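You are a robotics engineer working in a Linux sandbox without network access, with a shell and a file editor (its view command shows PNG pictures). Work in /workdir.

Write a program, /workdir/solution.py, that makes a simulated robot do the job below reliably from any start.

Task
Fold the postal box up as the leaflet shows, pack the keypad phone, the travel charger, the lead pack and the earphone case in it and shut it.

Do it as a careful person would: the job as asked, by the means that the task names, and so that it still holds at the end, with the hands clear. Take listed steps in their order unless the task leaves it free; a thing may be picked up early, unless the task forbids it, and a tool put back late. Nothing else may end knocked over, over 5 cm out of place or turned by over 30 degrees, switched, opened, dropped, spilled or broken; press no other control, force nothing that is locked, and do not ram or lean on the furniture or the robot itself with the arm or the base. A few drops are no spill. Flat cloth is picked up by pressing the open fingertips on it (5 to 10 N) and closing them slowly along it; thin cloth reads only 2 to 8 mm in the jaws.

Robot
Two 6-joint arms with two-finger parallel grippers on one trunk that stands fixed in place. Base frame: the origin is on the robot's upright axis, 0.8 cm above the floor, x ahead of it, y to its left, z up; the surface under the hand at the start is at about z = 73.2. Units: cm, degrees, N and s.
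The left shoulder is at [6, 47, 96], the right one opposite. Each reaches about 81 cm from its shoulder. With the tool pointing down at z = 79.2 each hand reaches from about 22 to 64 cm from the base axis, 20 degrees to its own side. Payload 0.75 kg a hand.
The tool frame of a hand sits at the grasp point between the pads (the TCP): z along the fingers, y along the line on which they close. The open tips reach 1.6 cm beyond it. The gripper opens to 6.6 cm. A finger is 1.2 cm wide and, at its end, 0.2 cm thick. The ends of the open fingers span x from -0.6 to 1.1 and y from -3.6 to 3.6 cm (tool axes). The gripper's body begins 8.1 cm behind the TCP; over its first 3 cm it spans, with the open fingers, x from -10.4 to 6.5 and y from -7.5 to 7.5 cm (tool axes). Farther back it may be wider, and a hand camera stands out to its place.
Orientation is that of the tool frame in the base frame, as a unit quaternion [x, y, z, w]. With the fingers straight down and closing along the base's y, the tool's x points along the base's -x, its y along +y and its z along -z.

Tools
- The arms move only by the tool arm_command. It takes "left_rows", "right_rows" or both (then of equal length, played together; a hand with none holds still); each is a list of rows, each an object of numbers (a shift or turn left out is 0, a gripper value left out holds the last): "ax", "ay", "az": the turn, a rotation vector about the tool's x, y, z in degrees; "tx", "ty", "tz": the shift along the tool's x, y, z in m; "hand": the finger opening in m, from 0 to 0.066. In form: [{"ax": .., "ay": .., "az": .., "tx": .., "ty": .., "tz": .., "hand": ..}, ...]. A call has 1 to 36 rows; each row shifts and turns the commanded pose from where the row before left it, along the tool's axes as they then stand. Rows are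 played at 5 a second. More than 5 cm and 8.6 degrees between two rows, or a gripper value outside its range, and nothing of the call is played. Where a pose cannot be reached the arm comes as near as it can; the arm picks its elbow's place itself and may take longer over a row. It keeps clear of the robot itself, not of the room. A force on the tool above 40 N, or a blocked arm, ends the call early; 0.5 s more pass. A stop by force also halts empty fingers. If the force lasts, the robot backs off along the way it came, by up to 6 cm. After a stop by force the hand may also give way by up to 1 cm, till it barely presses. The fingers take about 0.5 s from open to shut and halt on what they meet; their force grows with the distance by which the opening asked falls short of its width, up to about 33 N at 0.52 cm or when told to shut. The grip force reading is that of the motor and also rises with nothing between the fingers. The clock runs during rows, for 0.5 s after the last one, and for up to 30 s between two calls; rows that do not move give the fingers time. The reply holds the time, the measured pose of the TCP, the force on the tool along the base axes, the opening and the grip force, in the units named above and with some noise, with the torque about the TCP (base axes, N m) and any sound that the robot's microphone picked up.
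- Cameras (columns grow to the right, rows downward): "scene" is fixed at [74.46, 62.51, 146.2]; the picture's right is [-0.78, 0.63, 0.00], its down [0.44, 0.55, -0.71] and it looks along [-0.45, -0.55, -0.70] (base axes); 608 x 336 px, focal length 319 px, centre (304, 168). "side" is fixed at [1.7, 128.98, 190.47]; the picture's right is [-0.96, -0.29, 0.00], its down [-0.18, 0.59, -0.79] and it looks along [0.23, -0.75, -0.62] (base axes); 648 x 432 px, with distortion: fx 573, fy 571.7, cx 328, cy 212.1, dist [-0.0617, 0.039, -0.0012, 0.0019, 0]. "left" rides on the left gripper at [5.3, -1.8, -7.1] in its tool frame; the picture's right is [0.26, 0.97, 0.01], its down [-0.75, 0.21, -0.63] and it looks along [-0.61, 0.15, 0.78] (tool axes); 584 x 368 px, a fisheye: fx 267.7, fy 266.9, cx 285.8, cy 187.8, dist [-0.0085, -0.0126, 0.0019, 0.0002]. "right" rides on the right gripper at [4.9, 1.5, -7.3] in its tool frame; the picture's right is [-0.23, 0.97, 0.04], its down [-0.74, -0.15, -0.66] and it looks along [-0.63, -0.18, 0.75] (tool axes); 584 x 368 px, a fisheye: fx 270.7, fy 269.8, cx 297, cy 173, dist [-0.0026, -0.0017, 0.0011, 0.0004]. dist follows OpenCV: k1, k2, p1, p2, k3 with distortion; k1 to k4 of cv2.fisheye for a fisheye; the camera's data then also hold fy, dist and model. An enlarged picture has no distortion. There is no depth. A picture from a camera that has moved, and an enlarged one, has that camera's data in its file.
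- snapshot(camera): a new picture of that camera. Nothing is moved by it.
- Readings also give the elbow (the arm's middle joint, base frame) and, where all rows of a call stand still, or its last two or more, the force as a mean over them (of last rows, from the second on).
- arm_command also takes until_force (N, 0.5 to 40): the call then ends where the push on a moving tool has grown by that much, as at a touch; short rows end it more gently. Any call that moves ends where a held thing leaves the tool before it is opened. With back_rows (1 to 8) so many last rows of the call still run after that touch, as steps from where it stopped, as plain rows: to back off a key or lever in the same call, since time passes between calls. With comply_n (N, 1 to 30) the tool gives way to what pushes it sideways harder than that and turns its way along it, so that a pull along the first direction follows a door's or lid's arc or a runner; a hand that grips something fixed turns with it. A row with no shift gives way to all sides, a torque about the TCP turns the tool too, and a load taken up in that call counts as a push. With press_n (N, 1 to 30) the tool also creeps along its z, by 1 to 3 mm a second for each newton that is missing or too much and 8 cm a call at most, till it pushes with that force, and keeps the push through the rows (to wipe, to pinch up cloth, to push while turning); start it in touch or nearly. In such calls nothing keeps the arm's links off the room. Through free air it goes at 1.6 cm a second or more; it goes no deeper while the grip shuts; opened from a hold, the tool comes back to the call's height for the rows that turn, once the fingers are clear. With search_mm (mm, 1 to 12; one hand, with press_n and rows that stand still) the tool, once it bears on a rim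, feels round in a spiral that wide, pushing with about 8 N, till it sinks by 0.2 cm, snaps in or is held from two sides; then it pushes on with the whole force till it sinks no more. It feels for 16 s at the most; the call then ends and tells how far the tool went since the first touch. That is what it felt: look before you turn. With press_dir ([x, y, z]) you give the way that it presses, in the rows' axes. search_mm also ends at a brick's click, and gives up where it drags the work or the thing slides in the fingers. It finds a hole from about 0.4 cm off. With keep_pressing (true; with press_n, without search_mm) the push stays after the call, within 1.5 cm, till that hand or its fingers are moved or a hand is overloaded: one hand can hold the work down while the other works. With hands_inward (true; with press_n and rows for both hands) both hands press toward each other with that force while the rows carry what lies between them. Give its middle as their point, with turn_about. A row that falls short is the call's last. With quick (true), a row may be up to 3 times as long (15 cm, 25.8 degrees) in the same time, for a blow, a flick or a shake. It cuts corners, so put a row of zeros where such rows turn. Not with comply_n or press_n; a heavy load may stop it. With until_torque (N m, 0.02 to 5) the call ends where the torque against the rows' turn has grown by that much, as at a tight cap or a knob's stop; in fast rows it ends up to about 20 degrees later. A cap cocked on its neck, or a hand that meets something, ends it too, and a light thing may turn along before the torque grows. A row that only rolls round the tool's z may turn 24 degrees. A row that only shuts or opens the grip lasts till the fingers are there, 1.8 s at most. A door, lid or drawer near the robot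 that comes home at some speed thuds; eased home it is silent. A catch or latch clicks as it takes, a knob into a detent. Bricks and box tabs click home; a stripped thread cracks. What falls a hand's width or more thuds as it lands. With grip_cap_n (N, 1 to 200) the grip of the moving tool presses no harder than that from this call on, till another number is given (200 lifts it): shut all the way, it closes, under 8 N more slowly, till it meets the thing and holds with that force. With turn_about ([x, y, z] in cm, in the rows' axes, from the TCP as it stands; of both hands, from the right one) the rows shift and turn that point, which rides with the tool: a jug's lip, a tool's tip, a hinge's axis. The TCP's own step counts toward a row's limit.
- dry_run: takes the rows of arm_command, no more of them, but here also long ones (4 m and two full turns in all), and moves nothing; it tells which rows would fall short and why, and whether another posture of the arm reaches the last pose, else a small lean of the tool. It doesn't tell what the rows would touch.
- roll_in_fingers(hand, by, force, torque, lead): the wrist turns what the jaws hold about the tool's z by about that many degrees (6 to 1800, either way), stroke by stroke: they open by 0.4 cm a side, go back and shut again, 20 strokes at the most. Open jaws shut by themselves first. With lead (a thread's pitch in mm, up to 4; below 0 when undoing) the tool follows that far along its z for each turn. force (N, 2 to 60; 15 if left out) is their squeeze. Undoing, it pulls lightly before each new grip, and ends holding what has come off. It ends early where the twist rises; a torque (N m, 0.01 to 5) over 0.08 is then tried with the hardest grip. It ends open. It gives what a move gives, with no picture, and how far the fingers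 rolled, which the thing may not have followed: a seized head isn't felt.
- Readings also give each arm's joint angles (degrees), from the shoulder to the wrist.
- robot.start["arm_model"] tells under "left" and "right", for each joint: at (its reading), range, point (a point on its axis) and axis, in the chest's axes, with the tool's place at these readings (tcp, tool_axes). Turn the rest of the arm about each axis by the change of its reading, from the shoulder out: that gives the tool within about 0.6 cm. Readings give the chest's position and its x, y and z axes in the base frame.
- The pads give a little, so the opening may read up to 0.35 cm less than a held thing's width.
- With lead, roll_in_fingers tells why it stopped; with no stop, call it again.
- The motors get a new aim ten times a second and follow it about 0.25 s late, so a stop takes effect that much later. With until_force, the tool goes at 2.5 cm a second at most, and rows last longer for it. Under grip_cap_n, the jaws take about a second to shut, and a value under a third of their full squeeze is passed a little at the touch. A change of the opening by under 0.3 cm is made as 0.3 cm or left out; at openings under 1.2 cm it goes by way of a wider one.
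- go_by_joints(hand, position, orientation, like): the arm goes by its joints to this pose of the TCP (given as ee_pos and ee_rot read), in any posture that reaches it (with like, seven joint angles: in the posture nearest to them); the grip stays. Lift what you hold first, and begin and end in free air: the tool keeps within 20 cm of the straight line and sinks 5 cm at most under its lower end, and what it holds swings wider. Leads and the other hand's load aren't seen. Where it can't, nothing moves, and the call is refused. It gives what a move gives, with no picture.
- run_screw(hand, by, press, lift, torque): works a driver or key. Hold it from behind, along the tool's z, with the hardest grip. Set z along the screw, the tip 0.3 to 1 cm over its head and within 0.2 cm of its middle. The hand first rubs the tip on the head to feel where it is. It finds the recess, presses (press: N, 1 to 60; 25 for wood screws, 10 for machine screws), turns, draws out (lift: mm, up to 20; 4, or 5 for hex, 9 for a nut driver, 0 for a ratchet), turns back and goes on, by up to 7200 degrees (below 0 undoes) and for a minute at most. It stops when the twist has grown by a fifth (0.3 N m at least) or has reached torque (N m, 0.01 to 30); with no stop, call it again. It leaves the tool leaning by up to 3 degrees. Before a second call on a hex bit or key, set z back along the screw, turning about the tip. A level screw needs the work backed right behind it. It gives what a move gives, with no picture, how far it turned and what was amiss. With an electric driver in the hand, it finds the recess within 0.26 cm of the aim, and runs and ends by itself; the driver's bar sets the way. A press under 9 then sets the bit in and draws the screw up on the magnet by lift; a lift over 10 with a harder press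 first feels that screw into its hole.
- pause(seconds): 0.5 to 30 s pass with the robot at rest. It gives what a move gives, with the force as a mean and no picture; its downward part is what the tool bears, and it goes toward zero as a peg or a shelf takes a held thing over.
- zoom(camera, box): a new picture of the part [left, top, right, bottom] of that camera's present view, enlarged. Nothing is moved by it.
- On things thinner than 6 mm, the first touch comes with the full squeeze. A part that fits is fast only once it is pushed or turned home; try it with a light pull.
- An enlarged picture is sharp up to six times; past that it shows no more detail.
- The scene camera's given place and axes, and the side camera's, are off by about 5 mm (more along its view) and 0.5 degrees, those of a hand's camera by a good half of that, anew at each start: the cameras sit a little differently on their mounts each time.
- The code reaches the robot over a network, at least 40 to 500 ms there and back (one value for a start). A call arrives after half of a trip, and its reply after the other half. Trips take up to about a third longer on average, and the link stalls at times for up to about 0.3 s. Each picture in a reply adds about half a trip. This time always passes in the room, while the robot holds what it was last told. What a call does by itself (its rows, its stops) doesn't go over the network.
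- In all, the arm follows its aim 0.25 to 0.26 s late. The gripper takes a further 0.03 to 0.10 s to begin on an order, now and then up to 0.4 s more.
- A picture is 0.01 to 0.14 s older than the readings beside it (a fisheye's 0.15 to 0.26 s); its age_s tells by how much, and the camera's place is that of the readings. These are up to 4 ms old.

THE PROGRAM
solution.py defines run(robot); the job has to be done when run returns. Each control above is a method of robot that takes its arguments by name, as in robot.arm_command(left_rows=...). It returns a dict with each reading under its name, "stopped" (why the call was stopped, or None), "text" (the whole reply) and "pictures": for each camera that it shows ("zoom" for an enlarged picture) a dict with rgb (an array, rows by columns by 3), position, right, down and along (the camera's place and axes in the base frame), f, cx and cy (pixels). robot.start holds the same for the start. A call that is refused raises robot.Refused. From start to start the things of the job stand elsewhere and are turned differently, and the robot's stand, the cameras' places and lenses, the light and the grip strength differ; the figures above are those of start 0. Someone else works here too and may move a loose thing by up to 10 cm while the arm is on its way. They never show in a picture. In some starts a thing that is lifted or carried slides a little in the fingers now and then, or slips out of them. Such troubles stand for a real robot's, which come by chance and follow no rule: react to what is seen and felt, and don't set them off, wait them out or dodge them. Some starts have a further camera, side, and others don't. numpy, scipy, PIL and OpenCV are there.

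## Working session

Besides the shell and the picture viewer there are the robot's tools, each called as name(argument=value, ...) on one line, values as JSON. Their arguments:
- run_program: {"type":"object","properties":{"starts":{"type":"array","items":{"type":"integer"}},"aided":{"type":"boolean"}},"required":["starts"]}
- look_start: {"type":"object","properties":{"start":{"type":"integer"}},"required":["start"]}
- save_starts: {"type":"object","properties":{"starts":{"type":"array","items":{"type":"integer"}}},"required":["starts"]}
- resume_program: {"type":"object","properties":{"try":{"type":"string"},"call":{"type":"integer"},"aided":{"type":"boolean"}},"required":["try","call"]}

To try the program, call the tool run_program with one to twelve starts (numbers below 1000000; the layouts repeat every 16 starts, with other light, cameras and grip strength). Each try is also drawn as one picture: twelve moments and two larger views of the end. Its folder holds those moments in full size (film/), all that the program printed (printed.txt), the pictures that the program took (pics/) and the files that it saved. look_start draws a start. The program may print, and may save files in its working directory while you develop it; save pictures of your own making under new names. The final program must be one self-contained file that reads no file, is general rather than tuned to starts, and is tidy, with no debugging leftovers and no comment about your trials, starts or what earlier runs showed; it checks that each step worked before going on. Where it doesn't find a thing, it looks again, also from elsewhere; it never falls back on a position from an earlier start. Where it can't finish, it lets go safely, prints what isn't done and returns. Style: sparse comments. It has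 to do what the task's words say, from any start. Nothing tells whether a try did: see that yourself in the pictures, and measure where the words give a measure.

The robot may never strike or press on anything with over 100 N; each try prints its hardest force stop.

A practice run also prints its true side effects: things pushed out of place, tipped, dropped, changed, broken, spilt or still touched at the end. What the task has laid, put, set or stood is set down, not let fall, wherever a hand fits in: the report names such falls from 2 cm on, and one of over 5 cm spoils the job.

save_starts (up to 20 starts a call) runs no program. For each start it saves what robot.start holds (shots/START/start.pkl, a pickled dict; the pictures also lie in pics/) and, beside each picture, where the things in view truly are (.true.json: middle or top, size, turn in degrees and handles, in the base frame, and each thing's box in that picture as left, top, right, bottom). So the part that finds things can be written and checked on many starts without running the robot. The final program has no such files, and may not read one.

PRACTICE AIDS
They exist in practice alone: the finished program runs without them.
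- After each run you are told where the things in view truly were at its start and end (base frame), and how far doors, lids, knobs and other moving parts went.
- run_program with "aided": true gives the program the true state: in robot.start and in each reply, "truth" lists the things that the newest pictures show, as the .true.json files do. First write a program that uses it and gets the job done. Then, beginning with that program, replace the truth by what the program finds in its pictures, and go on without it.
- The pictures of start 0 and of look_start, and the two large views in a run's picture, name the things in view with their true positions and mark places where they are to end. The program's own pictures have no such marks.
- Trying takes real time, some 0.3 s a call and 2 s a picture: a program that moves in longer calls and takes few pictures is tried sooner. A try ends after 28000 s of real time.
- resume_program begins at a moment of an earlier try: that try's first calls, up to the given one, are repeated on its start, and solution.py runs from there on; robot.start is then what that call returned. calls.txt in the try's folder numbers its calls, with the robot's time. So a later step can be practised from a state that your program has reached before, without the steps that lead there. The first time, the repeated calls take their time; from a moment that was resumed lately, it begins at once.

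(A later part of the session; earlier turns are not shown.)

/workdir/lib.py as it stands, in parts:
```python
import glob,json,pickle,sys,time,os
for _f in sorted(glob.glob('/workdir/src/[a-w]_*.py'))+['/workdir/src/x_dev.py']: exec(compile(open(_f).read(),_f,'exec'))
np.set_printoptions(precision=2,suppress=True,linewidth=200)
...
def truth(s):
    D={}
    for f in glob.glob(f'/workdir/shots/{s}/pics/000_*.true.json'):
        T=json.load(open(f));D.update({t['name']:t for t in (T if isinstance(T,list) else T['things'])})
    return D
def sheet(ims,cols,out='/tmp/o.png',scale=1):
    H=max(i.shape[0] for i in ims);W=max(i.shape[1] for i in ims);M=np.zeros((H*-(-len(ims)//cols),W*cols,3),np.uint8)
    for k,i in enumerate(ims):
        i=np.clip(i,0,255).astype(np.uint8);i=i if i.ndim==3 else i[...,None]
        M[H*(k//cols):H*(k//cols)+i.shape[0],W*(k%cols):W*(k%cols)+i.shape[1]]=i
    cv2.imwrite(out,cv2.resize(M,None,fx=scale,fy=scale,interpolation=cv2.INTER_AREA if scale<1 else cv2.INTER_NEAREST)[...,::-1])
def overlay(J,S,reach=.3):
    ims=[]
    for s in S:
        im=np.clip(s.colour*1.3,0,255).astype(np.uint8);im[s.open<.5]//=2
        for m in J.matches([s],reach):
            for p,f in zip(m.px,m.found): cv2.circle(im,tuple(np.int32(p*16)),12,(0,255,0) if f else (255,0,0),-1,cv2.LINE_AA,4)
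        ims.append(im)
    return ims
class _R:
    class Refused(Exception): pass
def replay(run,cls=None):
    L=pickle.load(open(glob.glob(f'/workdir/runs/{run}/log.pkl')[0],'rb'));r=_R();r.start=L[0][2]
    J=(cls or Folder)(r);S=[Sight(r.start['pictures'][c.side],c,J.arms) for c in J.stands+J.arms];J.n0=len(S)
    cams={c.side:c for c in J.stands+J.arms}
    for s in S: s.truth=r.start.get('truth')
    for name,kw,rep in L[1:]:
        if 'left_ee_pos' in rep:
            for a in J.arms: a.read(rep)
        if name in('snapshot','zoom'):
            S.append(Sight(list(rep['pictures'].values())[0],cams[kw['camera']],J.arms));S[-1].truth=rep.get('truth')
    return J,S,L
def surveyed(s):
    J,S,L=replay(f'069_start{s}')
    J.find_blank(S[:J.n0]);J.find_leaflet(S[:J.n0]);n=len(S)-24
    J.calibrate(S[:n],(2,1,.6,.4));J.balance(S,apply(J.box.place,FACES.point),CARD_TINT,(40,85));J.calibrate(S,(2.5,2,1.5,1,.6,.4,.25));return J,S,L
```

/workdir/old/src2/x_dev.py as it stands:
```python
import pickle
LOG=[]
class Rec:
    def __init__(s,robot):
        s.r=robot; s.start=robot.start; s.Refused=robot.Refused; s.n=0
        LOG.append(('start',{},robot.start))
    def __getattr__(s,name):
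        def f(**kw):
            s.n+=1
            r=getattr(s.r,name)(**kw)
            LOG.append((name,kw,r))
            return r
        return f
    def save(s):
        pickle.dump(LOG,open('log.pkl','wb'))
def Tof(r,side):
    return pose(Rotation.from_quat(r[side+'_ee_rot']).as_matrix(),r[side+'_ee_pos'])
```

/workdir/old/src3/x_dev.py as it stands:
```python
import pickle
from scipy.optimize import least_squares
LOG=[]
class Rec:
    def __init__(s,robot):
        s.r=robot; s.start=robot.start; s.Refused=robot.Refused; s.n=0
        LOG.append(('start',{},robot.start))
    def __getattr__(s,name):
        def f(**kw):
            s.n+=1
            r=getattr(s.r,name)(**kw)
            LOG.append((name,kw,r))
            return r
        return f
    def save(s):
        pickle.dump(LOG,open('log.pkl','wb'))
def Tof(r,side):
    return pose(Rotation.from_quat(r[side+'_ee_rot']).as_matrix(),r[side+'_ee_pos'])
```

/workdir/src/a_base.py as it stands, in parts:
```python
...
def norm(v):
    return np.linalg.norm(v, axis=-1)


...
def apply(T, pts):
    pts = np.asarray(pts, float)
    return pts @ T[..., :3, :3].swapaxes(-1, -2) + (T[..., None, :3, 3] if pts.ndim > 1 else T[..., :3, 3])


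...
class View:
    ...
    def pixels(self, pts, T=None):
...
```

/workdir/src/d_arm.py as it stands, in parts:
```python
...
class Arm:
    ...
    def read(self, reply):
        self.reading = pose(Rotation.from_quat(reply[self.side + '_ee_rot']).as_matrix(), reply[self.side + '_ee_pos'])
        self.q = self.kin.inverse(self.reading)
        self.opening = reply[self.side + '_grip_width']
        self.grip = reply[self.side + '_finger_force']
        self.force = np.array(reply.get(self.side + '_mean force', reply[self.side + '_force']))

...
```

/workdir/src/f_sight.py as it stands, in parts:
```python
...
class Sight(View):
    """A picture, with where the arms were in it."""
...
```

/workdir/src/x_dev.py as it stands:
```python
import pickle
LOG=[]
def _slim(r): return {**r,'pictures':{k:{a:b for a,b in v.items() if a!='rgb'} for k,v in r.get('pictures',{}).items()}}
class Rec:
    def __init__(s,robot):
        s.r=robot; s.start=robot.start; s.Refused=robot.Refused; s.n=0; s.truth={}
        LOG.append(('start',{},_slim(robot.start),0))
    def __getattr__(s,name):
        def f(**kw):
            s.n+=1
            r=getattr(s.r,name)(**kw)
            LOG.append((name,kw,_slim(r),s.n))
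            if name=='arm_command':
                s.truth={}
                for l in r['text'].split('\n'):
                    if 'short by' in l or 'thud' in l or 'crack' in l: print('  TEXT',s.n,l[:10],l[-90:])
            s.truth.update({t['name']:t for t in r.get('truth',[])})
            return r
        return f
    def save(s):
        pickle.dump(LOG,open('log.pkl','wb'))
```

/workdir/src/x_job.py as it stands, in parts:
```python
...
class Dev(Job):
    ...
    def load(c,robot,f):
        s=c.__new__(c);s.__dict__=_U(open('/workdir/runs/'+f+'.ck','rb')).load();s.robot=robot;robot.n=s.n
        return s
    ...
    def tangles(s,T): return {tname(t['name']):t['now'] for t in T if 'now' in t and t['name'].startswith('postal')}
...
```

```bash
cd /workdir && python - <<'E'
s=open('lib.py').read()
s=s[:s.index('class _R:')].replace("+['/workdir/src/x_dev.py']","+['/workdir/src/x_dev.py','/workdir/src/x_job.py']")+'''class _R:
    class Refused(Exception): pass
_LOGS={}
def log(run):
    if run not in _LOGS: _LOGS[run]={n:(name,kw,r) for name,kw,r,n in pickle.load(open(f'/workdir/runs/{run}/log.pkl','rb'))}
    return _LOGS[run]
def looks(run): return sorted(int(f.split('look')[-1][:-3]) for f in glob.glob(f'/workdir/runs/{run}/look*.ck'))
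def sight(J,run,n):
    name,kw,r=log(run)[n];k,pic=list(r['pictures'].items())[0]
    pic=dict(pic,rgb=cv2.imread(f'/workdir/runs/{run}/pics/{n:03d}_{k}.png')[...,::-1])
    J.robot.truth.update({t['name']:t for t in r.get('truth',[])});J.robot.n=n
    return Sight(pic,{c.side:c for c in J.stands+J.arms}[kw['camera']],J.arms)
def relook(run,n,extra=0,name='look'):
    r=_R();J=Dev.load(r,f'{run}/{name}{n}');L=log(run);r.truth={t['name']:t for t in L[n][2].get('truth',[])};S=[]
    while n+1 in L:
        n+=1
        if L[n][0] in('zoom','snapshot'): S.append(sight(J,run,n))
        elif extra and L[n+1][0]=='snapshot':
            extra-=1
            for a in J.arms: a.read(L[n][2])
        else: break
    return J,S
def trueangles(J): return {k:v for k,v in J.tangles(J.robot.truth.values()).items()}
def crop(s,im,pt,r,size=400):
    c=s.pixels(pt);h=r*s.f[0]/norm(pt-s.T[:3,3]);k=size/2/h
    return cv2.warpAffine(im,np.array([[k,0,size/2-k*c[0]],[0,k,size/2-k*c[1]]]),(size,size),flags=cv2.INTER_CUBIC)
'''
open('lib.py','w').write(s)
E
cat > /tmp/a.py <<'E'
exec(open('/workdir/lib.py').read())
J,S=relook('073_start24',449,2);print(len(S),J.loose,trueangles(J))
J.box.angles.update(trueangles(J))
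pt=apply(J.box.place,(8,-8,2.5))
sheet([crop(s,np.clip(s.colour*1.3,0,255),pt,8,330) for s in S]+[crop(s,o,pt,8,330) for s,o in zip(S,overlay(J,S))],len(S))
E
python /tmp/a.py
```

```text
[ WARN:0@0.914] global loadsave.cpp:275 findDecoder imread_('/workdir/runs/073_start24/pics/450_zoom.png'): can't open/read file: check file path/integrity
Traceback (most recent call last):
  File "/tmp/a.py", line 2, in <module>
    J,S=relook('073_start24',449,2);print(len(S),J.loose,trueangles(J))
        ~~~~~~^^^^^^^^^^^^^^^^^^^^^
  File "<string>", line 41, in relook
  File "<string>", line 34, in sight
TypeError: 'NoneType' object is not subscriptable
```

View /tmp/o.png

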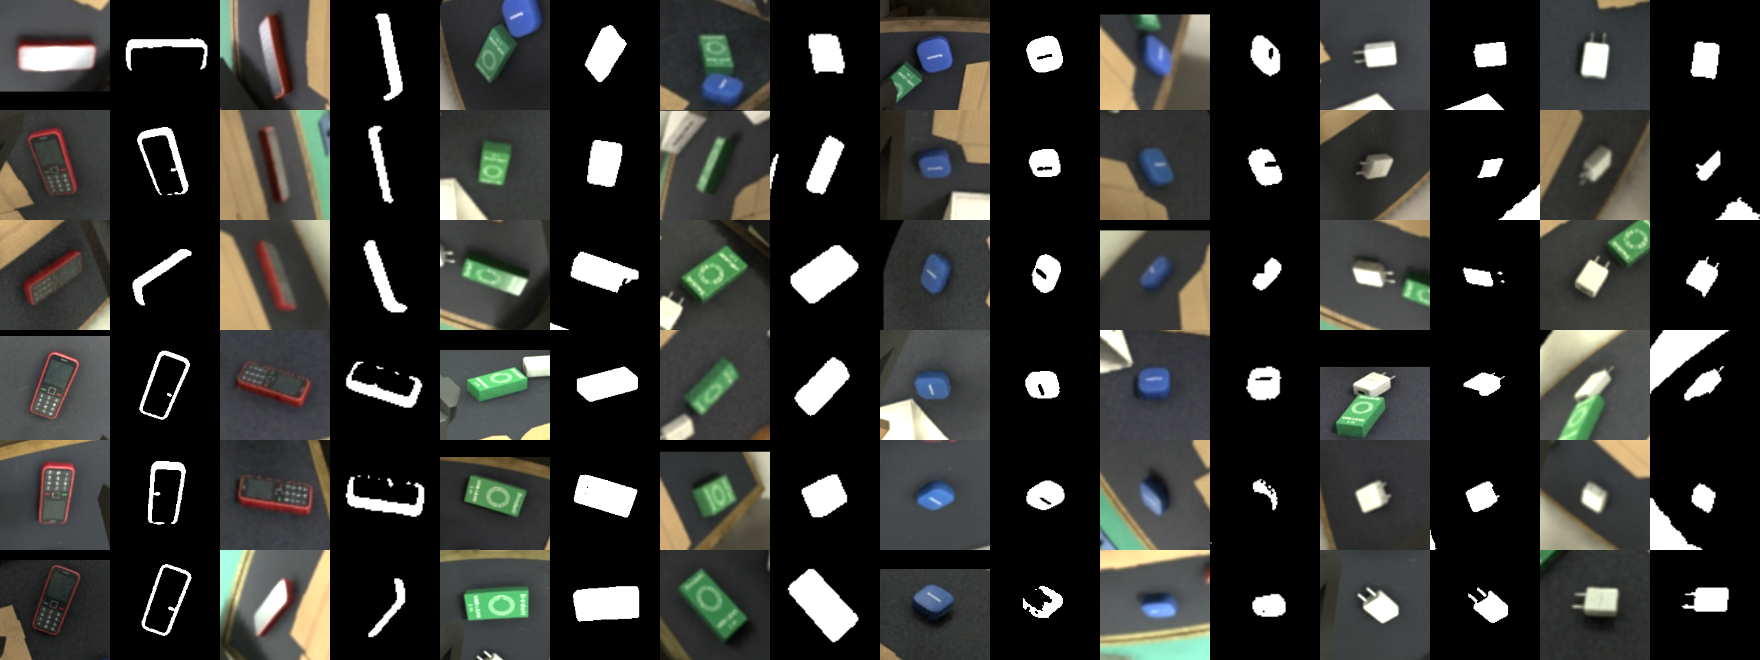

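```bash
cd /workdir; ls; ls src; wc -l src/*; cat mk.sh; cat src/a_base.py src/c_box.py
```

```text
boxposes.json
dv.sh
ed.py
fake.py
fsum.py
geo.py
lg.py
lib.py
mk.sh
mont.py
nt.sh
old
pics
runs
shots
solution.py
src
start0
a_base.py
b_kin.py
c_box.py
c_item.py
d_arm.py
e_rig.py
f_sight.py
g_moves.py
h_plan.py
h_watch.py
h_x_survey.py
h_y_handle.py
i_fold.py
j_job.py
x_dev.py
x_job.py
  205 src/a_base.py
   53 src/b_kin.py
  122 src/c_box.py
   24 src/c_item.py
  132 src/d_arm.py
  173 src/e_rig.py
  112 src/f_sight.py
  283 src/g_moves.py
   62 src/h_plan.py
  123 src/h_watch.py
  181 src/h_x_survey.py
  109 src/h_y_handle.py
  213 src/i_fold.py
   78 src/j_job.py
   21 src/x_dev.py
   64 src/x_job.py
 1955 total
cd /workdir; cat src/[a-w]_*.py src/x_{dev,job}.py $@ > solution.py
import re
from collections import namedtuple
from contextlib import suppress
from itertools import product
from types import SimpleNamespace

import cv2
import numpy as np
from scipy.spatial.transform import Rotation

X, Y, Z = np.eye(3)
SIDES = ('left', 'right')
DOWN = np.diag([-1.0, 1, -1])


def vec(*parts):
    return np.stack(np.broadcast_arrays(*parts), -1).astype(float)


def norm(v):
    return np.linalg.norm(v, axis=-1)


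def unit(v):
    return v / norm(v)[..., None]


def rot(axis, deg):
    x, y, z = axis
    K = np.array([[0, -z, y], [z, 0, -x], [-y, x, 0]], float)
    a = np.radians(deg)[..., None, None]
    return np.eye(3) + np.sin(a) * K + (1 - np.cos(a)) * (K @ K)


def rotvec(R):
    return Rotation.from_matrix(R).as_rotvec()


def pose(R=np.eye(3), p=(0, 0, 0)):
    T = np.zeros(np.broadcast_shapes(np.shape(R)[:-2], np.shape(p)[:-1]) + (4, 4))
    T[..., :3, :3], T[..., :3, 3], T[..., 3, 3] = R, p, 1
    return T


def shift(x=0, y=0, z=0):
    return pose(p=vec(x, y, z))


def turn(axis, deg):
    return pose(rot(axis, deg))


def twist(v):
    return pose(Rotation.from_rotvec(np.array(v[..., 3:6])).as_matrix(), v[..., :3])


def inv(T):
    R = T[..., :3, :3].swapaxes(-1, -2)
    return pose(R, -(R @ T[..., :3, 3:])[..., 0])


def apply(T, pts):
    pts = np.asarray(pts, float)
    return pts @ T[..., :3, :3].swapaxes(-1, -2) + (T[..., None, :3, 3] if pts.ndim > 1 else T[..., :3, 3])


def blend(A, B, t):
    part = cv2.Rodrigues(t * rotvec(A[:3, :3].T @ B[:3, :3]))[0]
    return pose(A[:3, :3] @ part, A[:3, 3] + t * (B[:3, 3] - A[:3, 3]))


def gap(A, B):
    return norm(B[:3, 3] - A[:3, 3]), np.degrees(norm(rotvec(A[:3, :3].T @ B[:3, :3])))


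def heading(T):
    return np.degrees(np.arctan2(T[..., 1, 0], T[..., 0, 0]))


def wrap(deg, period=360):
    return (deg + period / 2) % period - period / 2


def sin(deg):
    return np.sin(np.radians(deg))


def cos(deg):
    return np.cos(np.radians(deg))


def short_of(value, least):
    return np.maximum(least - value, 0)


def block(xs, ys, zs):
    return np.array([(x, y, z) for x in xs for y in ys for z in zs], float)


def rectangle(x0, x1, y0, y1):
    return np.array([(x0, y0), (x1, y0), (x1, y1), (x0, y1)], float)


def prism(outline, low, high):
    """A convex solid as its bounding planes, from an anticlockwise outline."""
    along = np.roll(outline, -1, 0) - outline
    out = unit(vec(along[:, 1], -along[:, 0], 0))
    planes = [[*n, -n[:2] @ p] for n, p in zip(out, outline)] + [[0, 0, 1, -high], [0, 0, -1, low]]
    return np.array(planes + planes[-1:] * (10 - len(planes)))


def distance(solids, pts):
    if not len(solids):
        return np.full(pts.shape[:-1], 99.0)
    planes = np.asarray(solids, np.float32).swapaxes(0, 1)
    flat = np.ones((4, pts[..., 0].size), np.float32)
    flat[:3] = pts.reshape(-1, 3).T
    return (planes.reshape(-1, 4) @ flat).reshape(10, len(solids), -1).max(0).min(0).reshape(pts.shape[:-1])


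def blocked(solids, eye, rays, far):
    """Whether rays from a point run into a solid within their lengths."""
    planes = np.asarray(solids, np.float32).swapaxes(0, 1)
    rate = planes[..., :3] @ rays.T.astype(np.float32) + np.float32(1e-9)
    at = -(planes @ np.float32([*eye, 1]))[..., None] / rate
    return (np.where(rate < 0, at, 0).max(0) < np.where(rate > 0, at, far).min(0).clip(None, far)).any(0)


def clumps(pts, cell):
    """The hulls of the groups that points on a plane form."""
    if not len(pts):
        return []
    cells = tuple(np.int32((pts - pts.min(0)) / cell).T)
    grid = np.zeros(np.max(cells, 1) + 1, np.uint8)
    grid[cells] = 1
    count, labels = cv2.connectedComponents(cv2.dilate(grid, np.ones((2, 2), np.uint8)))
    return [cv2.convexHull(np.float32(pts[labels[cells] == label]))[:, 0] for label in range(1, count)]


def enclosing(outline, z):
    """The smallest rectangle round an outline: its place, length and width."""
    middle, sides, angle = cv2.minAreaRect(outline)
    return shift(*middle, z) @ turn(Z, angle + 90 * (sides[1] > sides[0])), max(sides), min(sides)


class Failed(Exception):
    pass


class View:
    """A picture with its camera's lens and pose."""

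    def __init__(self, pic):
        self.rgb = np.ascontiguousarray(pic['rgb'])
        self.h, self.w = self.rgb.shape[:2]
        axes = np.array([pic['right'], pic['down'], pic['along']], float).T
        self.T = pose(Rotation.from_matrix(axes).as_matrix(), pic['position'])
        self.f = np.array([pic['f'], pic.get('fy', pic['f'])], float)
        self.c = np.array([pic['cx'], pic['cy']], float) - 0.5
        self.model = pic.get('model')
        self.dist = np.array(pic.get('dist', np.zeros(5)), float)

    def pixels(self, pts, T=None):
        q = apply(inv(self.T if T is None else T), pts)
        k = self.dist
        if self.model == 'fisheye':
            r = np.hypot(q[..., 0], q[..., 1]) + 1e-9
            a = np.minimum(np.arctan2(r, q[..., 2]), 1.6)
            s = a * a
            m = q[..., :2] * (a * (1 + s * (k[0] + s * (k[1] + s * (k[2] + s * k[3])))) / r)[..., None]
        else:
            m = q[..., :2] / np.maximum(q[..., 2:], 1e-3)
            x, y = np.clip(m[..., 0], -1.2, 1.2), np.clip(m[..., 1], -1.2, 1.2)
            s = x * x + y * y
            m = m * (1 + s * (k[0] + s * (k[1] + s * k[4])))[..., None] + np.stack(
                [2 * k[2] * x * y + k[3] * (s + 2 * x * x), k[2] * (s + 2 * y * y) + 2 * k[3] * x * y], -1)
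        return m * self.f + self.c

    def rays(self, px, T=None):
        m = (np.asarray(px, float) - self.c) / self.f
        k = self.dist
        if self.model == 'fisheye':
            r = np.linalg.norm(m, axis=-1) + 1e-9
            a = r.copy()
            for _ in range(8):
                s = np.minimum(a * a, 2.5)
                a = r / (1 + s * (k[0] + s * (k[1] + s * (k[2] + s * k[3]))))
            d = np.concatenate([m * (np.sin(a) / r)[..., None], np.cos(a)[..., None]], -1)
        else:
            m = cv2.undistortPoints(m.reshape(-1, 1, 2), np.eye(3), k).reshape(m.shape)
            d = np.concatenate([m, np.ones_like(m[..., :1])], -1)
            d /= np.linalg.norm(d, axis=-1, keepdims=True)
        return d @ (self.T if T is None else T)[:3, :3].T

    def on_plane(self, px, z):
        d = self.rays(px)
        return self.T[:3, 3] + d * ((z - self.T[2, 3]) / np.minimum(d[..., 2:], -1e-3))

    def inside(self, px, margin=2):
        return ((px >= margin) & (px <= np.array([self.w, self.h]) - 1 - margin)).all(-1)


def sample(image, px):
    grid = np.float32(px).reshape(len(px), -1, 2)
    return cv2.remap(image, grid, None, cv2.INTER_LINEAR).reshape(px.shape[:-1] + image.shape[2:])

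# The blank's die cut, flat: x across it, y from the front wall to the lid, z up from the card's middle.
HALF = 0.14
SIDE_X, WALL_Y, EAR_Y, RIM_Y, INNER_Y, WING_X, FLAP_Y = 11.14, 8.67, 8.32, 13.55, 14.25, 10.69, 29.86


def mirrored(points):
    return points + [(-x, y) for x, y in points[::-1]]


def die_cut():
    """Panels by name: parent, a point of the crease, the way the panel extends from it, outline."""
    cut = {
        'base': (None, (0, 0), Y, mirrored([(SIDE_X, -WALL_Y), (SIDE_X, WALL_Y)])),
        'front': ('base', (0, -WALL_Y), -Y, mirrored([(11.3, -RIM_Y), (11.3, -WALL_Y)])),
        'rim': ('front', (0, -RIM_Y), -Y, mirrored([(10.9, -INNER_Y), (10.9, -RIM_Y)])),
        'inner': ('rim', (0, -INNER_Y), -Y, mirrored([(10.57, -18.77), (10.9, -INNER_Y)])),
        'back': ('base', (0, WALL_Y), Y, mirrored([(SIDE_X, WALL_Y), (SIDE_X, RIM_Y)])),
        'lid': ('back', (0, RIM_Y), Y, mirrored([(WING_X, RIM_Y), (WING_X, FLAP_Y)])),
        'flap': ('lid', (0, FLAP_Y), Y, mirrored([(10.28, FLAP_Y), (9.04, 34.06)])),
    }
    for s, tag in ((1, '+'), (-1, '-')):
        half = {
            'side': ('base', (s * SIDE_X, 0), s * X,
                     [(SIDE_X, -EAR_Y), (16.05, -EAR_Y), (16.05, EAR_Y), (SIDE_X, EAR_Y)]),
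            'front ear': ('side' + tag, (0, -EAR_Y), -Y,
                          [(11.48, -14.16), (14.86, -14.16), (15.88, -12.14), (15.88, -EAR_Y), (11.48, -EAR_Y)]),
            'back ear': ('side' + tag, (0, EAR_Y), Y,
                         [(11.48, EAR_Y), (15.88, EAR_Y), (15.88, 12.14), (14.86, 14.14), (11.48, 14.14)]),
            'wing': ('lid', (s * WING_X, 0), s * X,
                     [(WING_X, 14.3), (11.5, 14.6), (12.4, 15.1), (13.2, 15.95), (14.1, 17.4), (14.82, 18.86),
                      (14.82, 27.77), (WING_X, 29.33)]),
        }
        for name, (parent, crease, way, outline) in half.items():
            cut[name + tag] = (parent, crease, way, [(s * x, y) for x, y in outline][::s])
    return {name: (parent, np.array([*crease, 0.0]), way, np.array(outline))
            for name, (parent, crease, way, outline) in cut.items()}


PANELS = die_cut()


def panel_poses(angles):
    poses = {}
    for name, (parent, crease, way, _) in PANELS.items():
        R = rot((way[1], -way[0], 0), angles[name])
        poses[name] = poses.get(parent, np.eye(4)) @ pose(R, crease - R @ crease)
    return poses


def lineage(name):
    return {name} | lineage(PANELS[name][0]) if name else set()


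def stacked(poses):
    return np.stack(np.broadcast_arrays(*poses.values()), -3)


def outside_by(outline, pts):
    """How far points lie outside a convex anticlockwise outline (below zero: inside)."""
    along = np.roll(outline, -1, 0) - outline
    out = np.c_[along[:, 1], -along[:, 0]] / np.linalg.norm(along, axis=1)[:, None]
    return (pts[..., :2] @ out.T - (out * outline).sum(1)).max(-1)


def edge_samples(step=0.6):
    """Points on the panels' edges: panel, place, direction, and whether the dark flutes show there."""
    rows = []
    for index, (_, _, _, outline) in enumerate(PANELS.values()):
        for a, b in zip(outline, np.roll(outline, -1, 0)):
            way, count = unit(vec(*(b - a), 0)), int(round(norm(b - a) / step))
            for t in (np.arange(count) + 0.5) / count:
                p = vec(*(a + t * (b - a)), 0)
                cut = min(outside_by(panel[3], p + 0.05 * np.cross(way, Z)) for panel in PANELS.values()) > 0
                rows.append((index, p, way, cut and abs(way[1]) > 0.7))
    return SimpleNamespace(**dict(zip(('panel', 'point', 'way', 'fluted'), map(np.array, zip(*rows)))))


def face_samples():
    grid = block(np.arange(-15.5, 16), np.arange(-18.5, 34), [0])[::3]
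    inside = np.array([outside_by(panel[3], grid) < 0 for panel in PANELS.values()])
    return SimpleNamespace(panel=inside.argmax(0)[inside.any(0)], point=grid[inside.any(0)])


def carried(frames, points):
    return (frames[..., :3, :3] @ points[..., None])[..., 0] + frames[..., :3, 3]


EDGES, FACES = edge_samples(), face_samples()
SLABS = {name: prism(panel[3], -HALF, HALF) for name, panel in PANELS.items()}
LENGTH = {name: float(((outline - crease[:2]) @ way[:2]).max()) for name, (_, crease, way, outline) in PANELS.items()}
WIDTH = {name: float(np.ptp(outline @ np.cross(way, Z)[:2])) for name, (_, _, way, outline) in PANELS.items()}


class Box:
    """Where the box lies and how far each crease is folded."""

    def __init__(self, place):
        self.place = place
        self.angles = dict.fromkeys(PANELS, 0.0)

    def panels(self, bent=None):
        return panel_poses({**self.angles, **(bent or {})})

    def crease(self, name, bent=None):
        """A crease's frame: x along it from its middle, y where the flat panel points, z to its inside."""
        parent, point, way, outline = PANELS[name]
        along = np.cross(way, Z)
        span = (outline - point[:2]) @ along[:2]
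        return self.panels(bent)[parent] @ pose(np.array([along, way, Z]).T, point + along * (span.max() + span.min()) / 2)

    def solids(self, bent=None, lift=np.eye(4)):
        poses = self.panels(bent)
        return [slab @ inv(lift @ poses[name]) for name, slab in SLABS.items()]

    def corners(self, bent=None):
        poses = self.panels(bent)
        return np.vstack([apply(poses[name], vec(*PANELS[name][3].T, 0)) for name in SLABS])

    def points(self):
        frames = stacked(self.panels())
        return np.vstack([carried(frames[EDGES.panel], EDGES.point)[::4], carried(frames[FACES.panel], FACES.point)[::4]])
```

```bash
cd /workdir; cat src/b_kin.py src/d_arm.py src/e_rig.py
```

```text
class Kinematics:
    """Six joints with a spherical wrist, built from the robot's own model."""

    def __init__(self, start, side):
        m = start['arm_model'][side]
        used = [i for i, r in enumerate(m['range']) if r[1] > r[0]]
        chest = pose(np.array(start['chest axes'], float).T, start['chest position'])
        self.used = used
        self.limits = np.array(m['range'], float)[used]
        self.axis = np.array([unit(chest[:3, :3] @ m['axis'][i]) for i in used])
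        self.point = apply(chest, np.array(m['point'])[used])
        self.tool = chest @ pose(Rotation.from_matrix(np.array(m['tool_axes']).T).as_matrix(), m['tcp'])
        self.tool, self.axis, self.point = self.chain(-np.array(m['at'])[used])
        self.shoulder = self.point[1]
        self.wrist = apply(inv(self.tool), self.point[4])

    def chain(self, q):
        R, t = np.eye(3), np.zeros(np.shape(q)[:-1] + (3,))
        axes, points = [], []
        for i, (a, p) in enumerate(zip(self.axis, self.point)):
            points.append(R @ p + t)
            R = R @ rot(a, q[..., i])
            axes.append(R @ a)
            t = points[-1] - R @ p
        return pose(R, t) @ self.tool, np.stack(axes, -2), np.stack(points, -2)

    def forward(self, q):
        return self.chain(q)[0]

    def jacobian(self, q):
        T, axes, points = self.chain(q)
        return np.concatenate([np.cross(axes, T[..., None, :3, 3] - points), axes], -1)

    def inverse(self, T):
        """Joint angles for poses; beyond reach the elbow's angle turns negative."""
        d = apply(T, self.wrist) - self.shoulder
        upper, fore = self.point[2] - self.point[1], self.point[4] - self.point[2]
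        a, b, c = norm(upper), norm(fore), norm(d)
        rise = np.arcsin(d[..., 2] / c)
        over = np.maximum(c - a - b, 0) / a
        up = rise + np.arccos(np.clip((a * a + c * c - b * b) / (2 * a * c), -1, 1)) - over
        down = rise - np.arccos(np.clip((b * b + c * c - a * a) / (2 * b * c), -1, 1)) + over
        q = np.zeros(np.shape(c) + (6,))
        q[..., 0] = np.degrees(np.arctan2(d[..., 1], d[..., 0])) * np.sign(self.axis[0, 2])
        q[..., 1] = np.degrees(np.arctan2(upper[2], upper[0]) - up)
        q[..., 2] = np.degrees(np.arctan2(fore[2], fore[0]) - down) - q[..., 1]
        frame = self.tool[:3, :3].T @ np.array([np.cross(self.axis[4], self.axis[3]), self.axis[4], self.axis[3]]).T
        W = frame.T @ (inv(self.forward(q)) @ T)[..., :3, :3] @ frame
        sign = np.sign(self.axis[5] @ self.axis[3])
        q[..., 3:] = np.degrees(vec(np.arctan2(W[..., 1, 2], W[..., 0, 2]), np.arccos(np.clip(W[..., 2, 2], -1, 1)),
                                    sign * np.arctan2(W[..., 2, 1], -W[..., 2, 0])))
        return q


TIP_Z, WIDE = 1.65, 6.6
FINGER_CUTS = np.array([(TIP_Z, -0.22, 0.78, 0.0, 0.17), (-3.0, -2.0, 1.85, 0.48, 2.25), (-4.8, -2.7, 2.8, 0.66, 2.7),
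                        (-7.2, -2.0, 2.0, 0.75, 2.75)])


def finger_points():
    rows = []
    for z in (TIP_Z, 0.9, 0.1, -0.9, -1.9, -3.0, -4.0, -4.8, -6.0, -7.2):
        x0, x1, y0, y1 = (np.interp(-z, -FINGER_CUTS[:, 0], column) for column in FINGER_CUTS.T[1:])
        rows.append(block((x0, x1), (y0, y1), [z]))
    return np.vstack(rows)


FINGER = finger_points()
HOUSINGS = [block((-1.85, 1.85), np.linspace(-7.5, 7.5, 7), (-7.2, -10)),
            block((-11, -8, -5, -2), (-2.7, 0, 2.7), (-9.5, -14)),
            block((3.5, 6.5), (-3.3, 0, 3.3), (-7, -9.5)),
            block((-3.5, 3.5), (-3.5, 3.5), (-11, -14, -17, -20, -23))]
HAND_BALLS = np.array([(0, y, -8.6, 2.3) for y in (-6, -3, 0, 3, 6)] + [(-8.3, 0, -11.8, 3.7), (-4, 0, -11.8, 3.5),
                      (4.7, 0, -8.3, 3.0), (0, 0, -12, 4.2), (0, 0, -16, 4.2)])
FINGER_BALLS = np.array([(0.3, 0.3, 0.9, 0.9), (0.1, 0.9, -1.3, 1.6), (0, 1.6, -4.5, 2.6)])


def fingers(opening):
    one = FINGER + (0, opening / 2, 0)
    return [one, one * (1, -1, 1)]


def wrench(force, lever=np.zeros(3)):
    return np.concatenate(np.broadcast_arrays(force, np.cross(lever, force)), -1)


class Arm:
    """One arm: maps between its readings and the true tool pose, and makes up for its soft joints."""

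    FRICTION = np.array([0.25, 0.58, 0.3, 0.15, 0.08, 0.33])
    STIFFNESS = np.array([43, 265, 227, 10, 37, 10.4]) * 100
    MOST_GIVE = 5.8
    SPREAD = np.repeat((0.4, 0.006, 0.7, 2.0, 0.35, 0.005), 3)
    EASY = np.array([(-40, 115), (-45, 62), (34, 150), (-120, 120), (16, 112), (-163, 163)], float)

    def __init__(self, start, side):
        self.side, self.sign = side, 1 if side == 'left' else -1
        self.kin = Kinematics(start, side)
        self.errors, self.gains = np.zeros(18), np.ones(3)
        self.read(start)
        self.camera = inv(self.reading) @ View(start['pictures'][side]).T
        self.asked = self.opening
        self.engaged, self.load = False, None
        self.restart()

    def read(self, reply):
        self.reading = pose(Rotation.from_quat(reply[self.side + '_ee_rot']).as_matrix(), reply[self.side + '_ee_pos'])
        self.q = self.kin.inverse(self.reading)
        self.opening = reply[self.side + '_grip_width']
        self.grip = reply[self.side + '_finger_force']
        self.force = np.array(reply.get(self.side + '_mean force', reply[self.side + '_force']))

    def restart(self):
        self.command, self.aim, self.adrift = self.reading, self.q, False
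        self.push = self.way = self.strain = self.bias = np.zeros(6)

    def mount(self, errors=None):
        errors = self.errors if errors is None else errors
        return pose(p=self.kin.shoulder) @ twist(errors) @ pose(p=-self.kin.shoulder)

    def true_pose(self, q, errors=None):
        errors = self.errors if errors is None else errors
        return self.mount(errors) @ self.kin.forward(q + errors[..., 6:12])

    def camera_pose(self, q, errors=None):
        errors = self.errors if errors is None else errors
        return self.true_pose(q, errors) @ self.camera @ twist(errors[..., 12:])

    def joints(self, T):
        return self.kin.inverse(inv(self.mount()) @ T) - self.errors[6:12]

    @property
    def pose(self):
        return self.true_pose(self.q)

    @property
    def goal(self):
        return self.true_pose(self.aim)

    def awkward(self, q):
        return 0.15 * (short_of(q, self.EASY[:, 0]) + short_of(self.EASY[:, 1], q)).sum(-1)

    def balls(self, q, opening):
        T, _, joints = self.kin.chain(q + self.errors[6:12])
        one = FINGER_BALLS + (0, opening / 2, 0, 0)
        hand = np.vstack([one, one * (1, -1, 1, 1), HAND_BALLS])
        t = np.linspace(0, 1, 7)[:, None]
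        links = [joints[..., a:a + 1, :] * (1 - t) + joints[..., b:b + 1, :] * t for a, b in ((4, 2), (2, 1))]
        centres = np.concatenate([apply(T, hand[:, :3])] + links, -2)
        return apply(self.mount(), centres), np.r_[hand[:, 3], [4.0] * 7, [5.5] * 7]

    def give(self, q, push):
        """How far the joints, and the tool with them, yield under a push."""
        J = self.kin.jacobian(q)
        strain = (J * push[..., None, :]).sum(-1) / self.STIFFNESS
        return np.degrees(strain), norm((J[..., :3] * strain[..., None]).sum(-2))

    def order(self, q, push, opening):
        """The pose to command so that the joints come to q against their friction and a push."""
        strain, far = self.give(q, push)
        strain = strain * self.MOST_GIVE / max(far, self.MOST_GIVE)
        self.way = np.clip(self.way + (q - self.aim) / 0.08 + (strain - self.strain) / 0.4, -1, 1)
        self.aim, self.push, self.strain = q, push, strain
        if opening is not None:
            self.asked = opening = min(max(float(opening), 0.0), WIDE)
        low, high = self.kin.limits.T
        return self.kin.forward(np.clip(q + strain + self.way * self.FRICTION + self.bias, low + 0.7, high - 0.7)), opening

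    def divided(self, orders):
        here, pieces = self.command, []
        for there, opening in orders:
            far, wide = gap(here, there)
            count = int(max(far / 4.6, wide / 8.2)) + 1
            pieces += [(blend(here, there, i / count), None) for i in range(1, count)] + [(there, opening)]
            here = there
        return pieces

    def rows(self, orders, count):
        rows = []
        for there, opening in orders[:count]:
            step, self.command = inv(self.command) @ there, there
            values = [*step[:3, 3] / 100, *np.degrees(rotvec(step[:3, :3]))] + ([] if opening is None else [round(opening / 100, 5)])
            rows.append(dict(zip(('tx', 'ty', 'tz', 'ax', 'ay', 'az', 'hand'), map(float, values))))
        return rows + [{'tx': 0.0}] * (count - len(rows))


PLATFORM = prism(rectangle(-40, 17, -90, 90), 77.5, 83.3)


class Rig:
    """Both arms, what stands around them, and the moves that they can make."""

    def __init__(self, robot):
        self.robot = robot
        self.arms = [Arm(robot.start, side) for side in SIDES]
        self.reply = robot.start
        self.random = np.random.default_rng(1)
        self.box = None
        self.table = 74.0
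        self.top = rectangle(30, 60, -50, 50)
        self.fixtures = []
        self.items, self.packed = {}, set()
        self.heard = ''

    def other(self, arm):
        return self.arms[1 - self.arms.index(arm)]

    def send(self, tracks, rest=0, **options):
        """Plays each arm's list of (joints, push, opening)."""
        orders = {arm: [arm.order(*step) for step in track + track[-1:] * rest] for arm, track in tracks.items()}
        while any(orders.values()):
            orders = {arm: arm.divided(order) for arm, order in orders.items()}
            count = min(max(map(len, orders.values())), 36)
            self.reply = self.robot.arm_command(**{arm.side + '_rows': arm.rows(order, count) for arm, order in orders.items()},
                                                **options)
            lines, stop = self.reply['text'].split('\n'), self.reply['stopped']
            self.heard += ''.join(line for line in lines if 'click' in line)
            for arm in self.arms:
                arm.read(self.reply)
            if stop and 'left the tool' in stop and not any(arm.load for arm in self.arms):
                # A wall that folds away from a finger counts as lost, too.
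                count = int(re.search(r'\d+|$', stop)[0] or count)
                for arm in self.arms:
                    orders[arm], arm.command = orders.get(arm, [])[count:] or [(arm.command, arm.asked)], arm.reading
                continue
            for arm in self.arms:
                arm.adrift |= any('short by' in line and line.startswith(arm.side) for line in lines)
                if stop:
                    arm.restart()
            if stop:
                raise Failed(stop)
            orders = {arm: order[count:] for arm, order in orders.items()}

    def track(self, arm, poses, push=None, opening=None, step=1.5, angle=5.0):
        """Straight pieces through the poses; push and opening are one value or one for each pose."""
        poses = np.reshape(poses, (-1, 4, 4))
        pushes = np.broadcast_to(arm.push if push is None else push, (len(poses), 6))
        openings = np.broadcast_to(opening, len(poses))
        here, load, track = arm.goal, arm.push, []
        for there, new, width in zip(poses, pushes, openings):
            far, wide = gap(here, there)
            count = int(max(far / step, wide / angle, np.abs(arm.give(arm.aim, new - load)[0]).max() / 1.5)) + 1
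            for t in np.arange(1, count + 1) / count:
                track.append((arm.joints(blend(here, there, t)), load + t * (new - load), width))
            here, load = there, new
        return track

    def move(self, arm, poses, push=None, opening=None, step=1.5, angle=5.0, **options):
        self.send({arm: self.track(arm, poses, push, opening, step, angle)}, **options)

    def jaws(self, arm, opening, rest=1, **options):
        self.send({arm: [(arm.aim, arm.push, opening)]}, rest, **options)

    def settle(self, arm, within=0.12, tries=2):
        for _ in range(tries):
            far, wide = gap(arm.pose, arm.goal)
            if far < within and wide < 4 * within:
                break
            arm.bias = arm.bias + 0.8 * np.clip(arm.aim - arm.q, -1.5, 1.5)
            self.send({arm: [(arm.aim, arm.push, None)]})

    def things(self, but=None):
        return [item.solid for item in self.items.values() if item is not but]

    def hand_cost(self, arm, T, opening, panels, frame=np.eye(4), room=-0.15, but=None):
        """How far a hand's pose is from easy reach and free room; the fingers may come within room."""
        q = arm.joints(T)
        shape = np.vstack(fingers(opening) + HOUSINGS)
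        margin = np.clip(room + 0.2 * (-0.5 - shape[:, 2]), room, max(room, 1.0))
        pts = apply(T, shape)
        low = pts[..., 2].reshape(-1, len(shape)).min(0) < self.table + 13
        cost = arm.awkward(q) + short_of(pts[..., 2] - self.table, margin).max(-1)
        cost += short_of(distance([PLATFORM], pts[..., low, :]), 1.8).max(-1, initial=0)
        cost += short_of(distance(self.things(but), pts[..., low, :]), 0.6).max(-1, initial=0)
        cost += short_of(distance(self.fixtures, pts), 1.8).max(-1)
        cost += 2 * short_of(distance(panels, apply(inv(frame) @ T, shape)), margin).max(-1)
        return cost, q

    @staticmethod
    def crowding(first, second):
        apart = norm(first[0][..., :, None, :] - second[0][..., None, :, :]) - first[1][:, None] - second[1]
        return short_of(apart, 2.0).max((-1, -2))

    def search(self, cost_of, ranges, rounds=22, size=48):
        """The cheapest values by differential evolution; a range is (low, liked, high) or a pair of choices."""
        low, liked, high = (np.array([r[i] for r in ranges.values()], float) for i in (0, -2, -1))
        free = np.array([len(r) == 3 for r in ranges.values()])
        draw = self.random

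        def rated(batch):
            batch = np.where(free, np.clip(batch, low, high), np.where(abs(batch - low) < abs(batch - high), low, high))
            fault = cost_of(SimpleNamespace(**dict(zip(ranges, batch.T))))
            return np.c_[fault + 0.5 * (free * ((batch - liked) / (high - low)) ** 2).sum(1), fault, batch]

        anywhere = draw.uniform(low, high, (4 * size, len(low)))
        kept = rated(np.where(free, liked + (anywhere - liked) * draw.uniform(0.2, 1, (4 * size, 1)), anywhere))
        kept = kept[np.argsort(kept[:, 0])[:size]]
        for _ in range(rounds):
            own = kept[:, 2:]
            good, first, second = (own[draw.integers(0, count, size)] for count in (size // 6, size, size))
            mixed = own + draw.uniform(0.4, 0.9, (size, 1)) * (good - own + first - second)
            tried = rated(np.where(draw.random(own.shape) < 0.8, mixed, own))
            kept = np.where(tried[:, :1] < kept[:, :1], tried, kept)
            kept = kept[np.argsort(kept[:, 0])]
        return SimpleNamespace(**dict(zip(ranges, kept[0, 2:])), fault=kept[0, 1], score=kept[0, 0])

    def route_cost(self, arm, corners, opening, but):
        t = np.linspace(0, 1, 13)[1:, None]
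        q = np.concatenate([a[..., None, :] * (1 - t) + b[..., None, :] * t for a, b in zip(corners, corners[1:])], -2)
        panels = self.box.solids(None, self.box.place) if self.box else []
        other = self.other(arm)
        cost = self.hand_cost(arm, arm.true_pose(q), opening, panels, room=1.5, but=but)[0] - arm.awkward(q)
        cost = cost + self.crowding(arm.balls(q, opening), other.balls(other.aim, other.opening))
        return cost.sum(-1)

    def route(self, arm, goal, opening, but):
        fault = self.route_cost(arm, [arm.aim, goal], opening, but)
        if fault < 0.05:
            return [goal], 0
        T = arm.true_pose(arm.aim + self.random.uniform(0, 1, (40, 1)) * (goal - arm.aim))
        via = arm.joints(pose(p=self.random.uniform((-10, -12, 0), (8, 12, 18), (40, 3))) @ T)
        faults = self.route_cost(arm, np.broadcast_arrays(arm.aim, via, goal), opening, but) + 100 * arm.awkward(via)
        best = np.argmin(faults + 0.002 * (norm(via - arm.aim) + norm(via - goal)))
        return ([via[best], goal], faults[best]) if faults[best] < fault else ([goal], fault)

    def realign(self, arm):
        """After a row that fell short, the commanded pose is known again only when it has been set anew."""
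        arm.adrift = False
        with suppress(self.robot.Refused):
            arm.read(self.robot.go_by_joints(hand=arm.side, position=arm.reading[:3, 3].tolist(),
                                             orientation=Rotation.from_matrix(arm.reading[:3, :3]).as_quat().tolist()))
            arm.restart()

    def travel(self, arm, T, opening=None, but=None, pace=1.0, rest=0):
        """Goes through free air to a pose."""
        if arm.adrift:
            self.realign(arm)
        goal, width = arm.joints(T), arm.opening if opening is None else opening
        corners, fault = self.route(arm, goal, width, but)
        other = self.other(arm)
        if fault > 0.05 and not other.engaged and gap(other.goal, self.home(other))[0] > 2 and gap(T, self.home(arm))[0] > 2:
            self.park(other)
            corners, fault = self.route(arm, goal, width, but)
        track = []
        for a, b in zip([arm.aim] + corners, corners):
            poses = arm.kin.forward(np.linspace(a, b, 9))
            far, wide = np.max([gap(A, B) for A, B in zip(poses, poses[1:])], 0) * 8
            count = int(max(far / 4.0, wide / 7.5, np.abs(b - a).max() / 10) / pace) + 2
            steps = np.minimum(np.minimum(np.arange(count), np.arange(count)[::-1]) + 1, 2)
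            track += [(a + (b - a) * t, np.zeros(6), opening) for t in np.cumsum(steps) / steps.sum()]
        self.send({arm: track}, rest)

    def home(self, arm):
        return pose(rot(Z, -30 * arm.sign) @ DOWN, (32, 36 * arm.sign, 95))

    def park(self, arm):
        self.travel(arm, self.home(arm), WIDE, rest=1)
```

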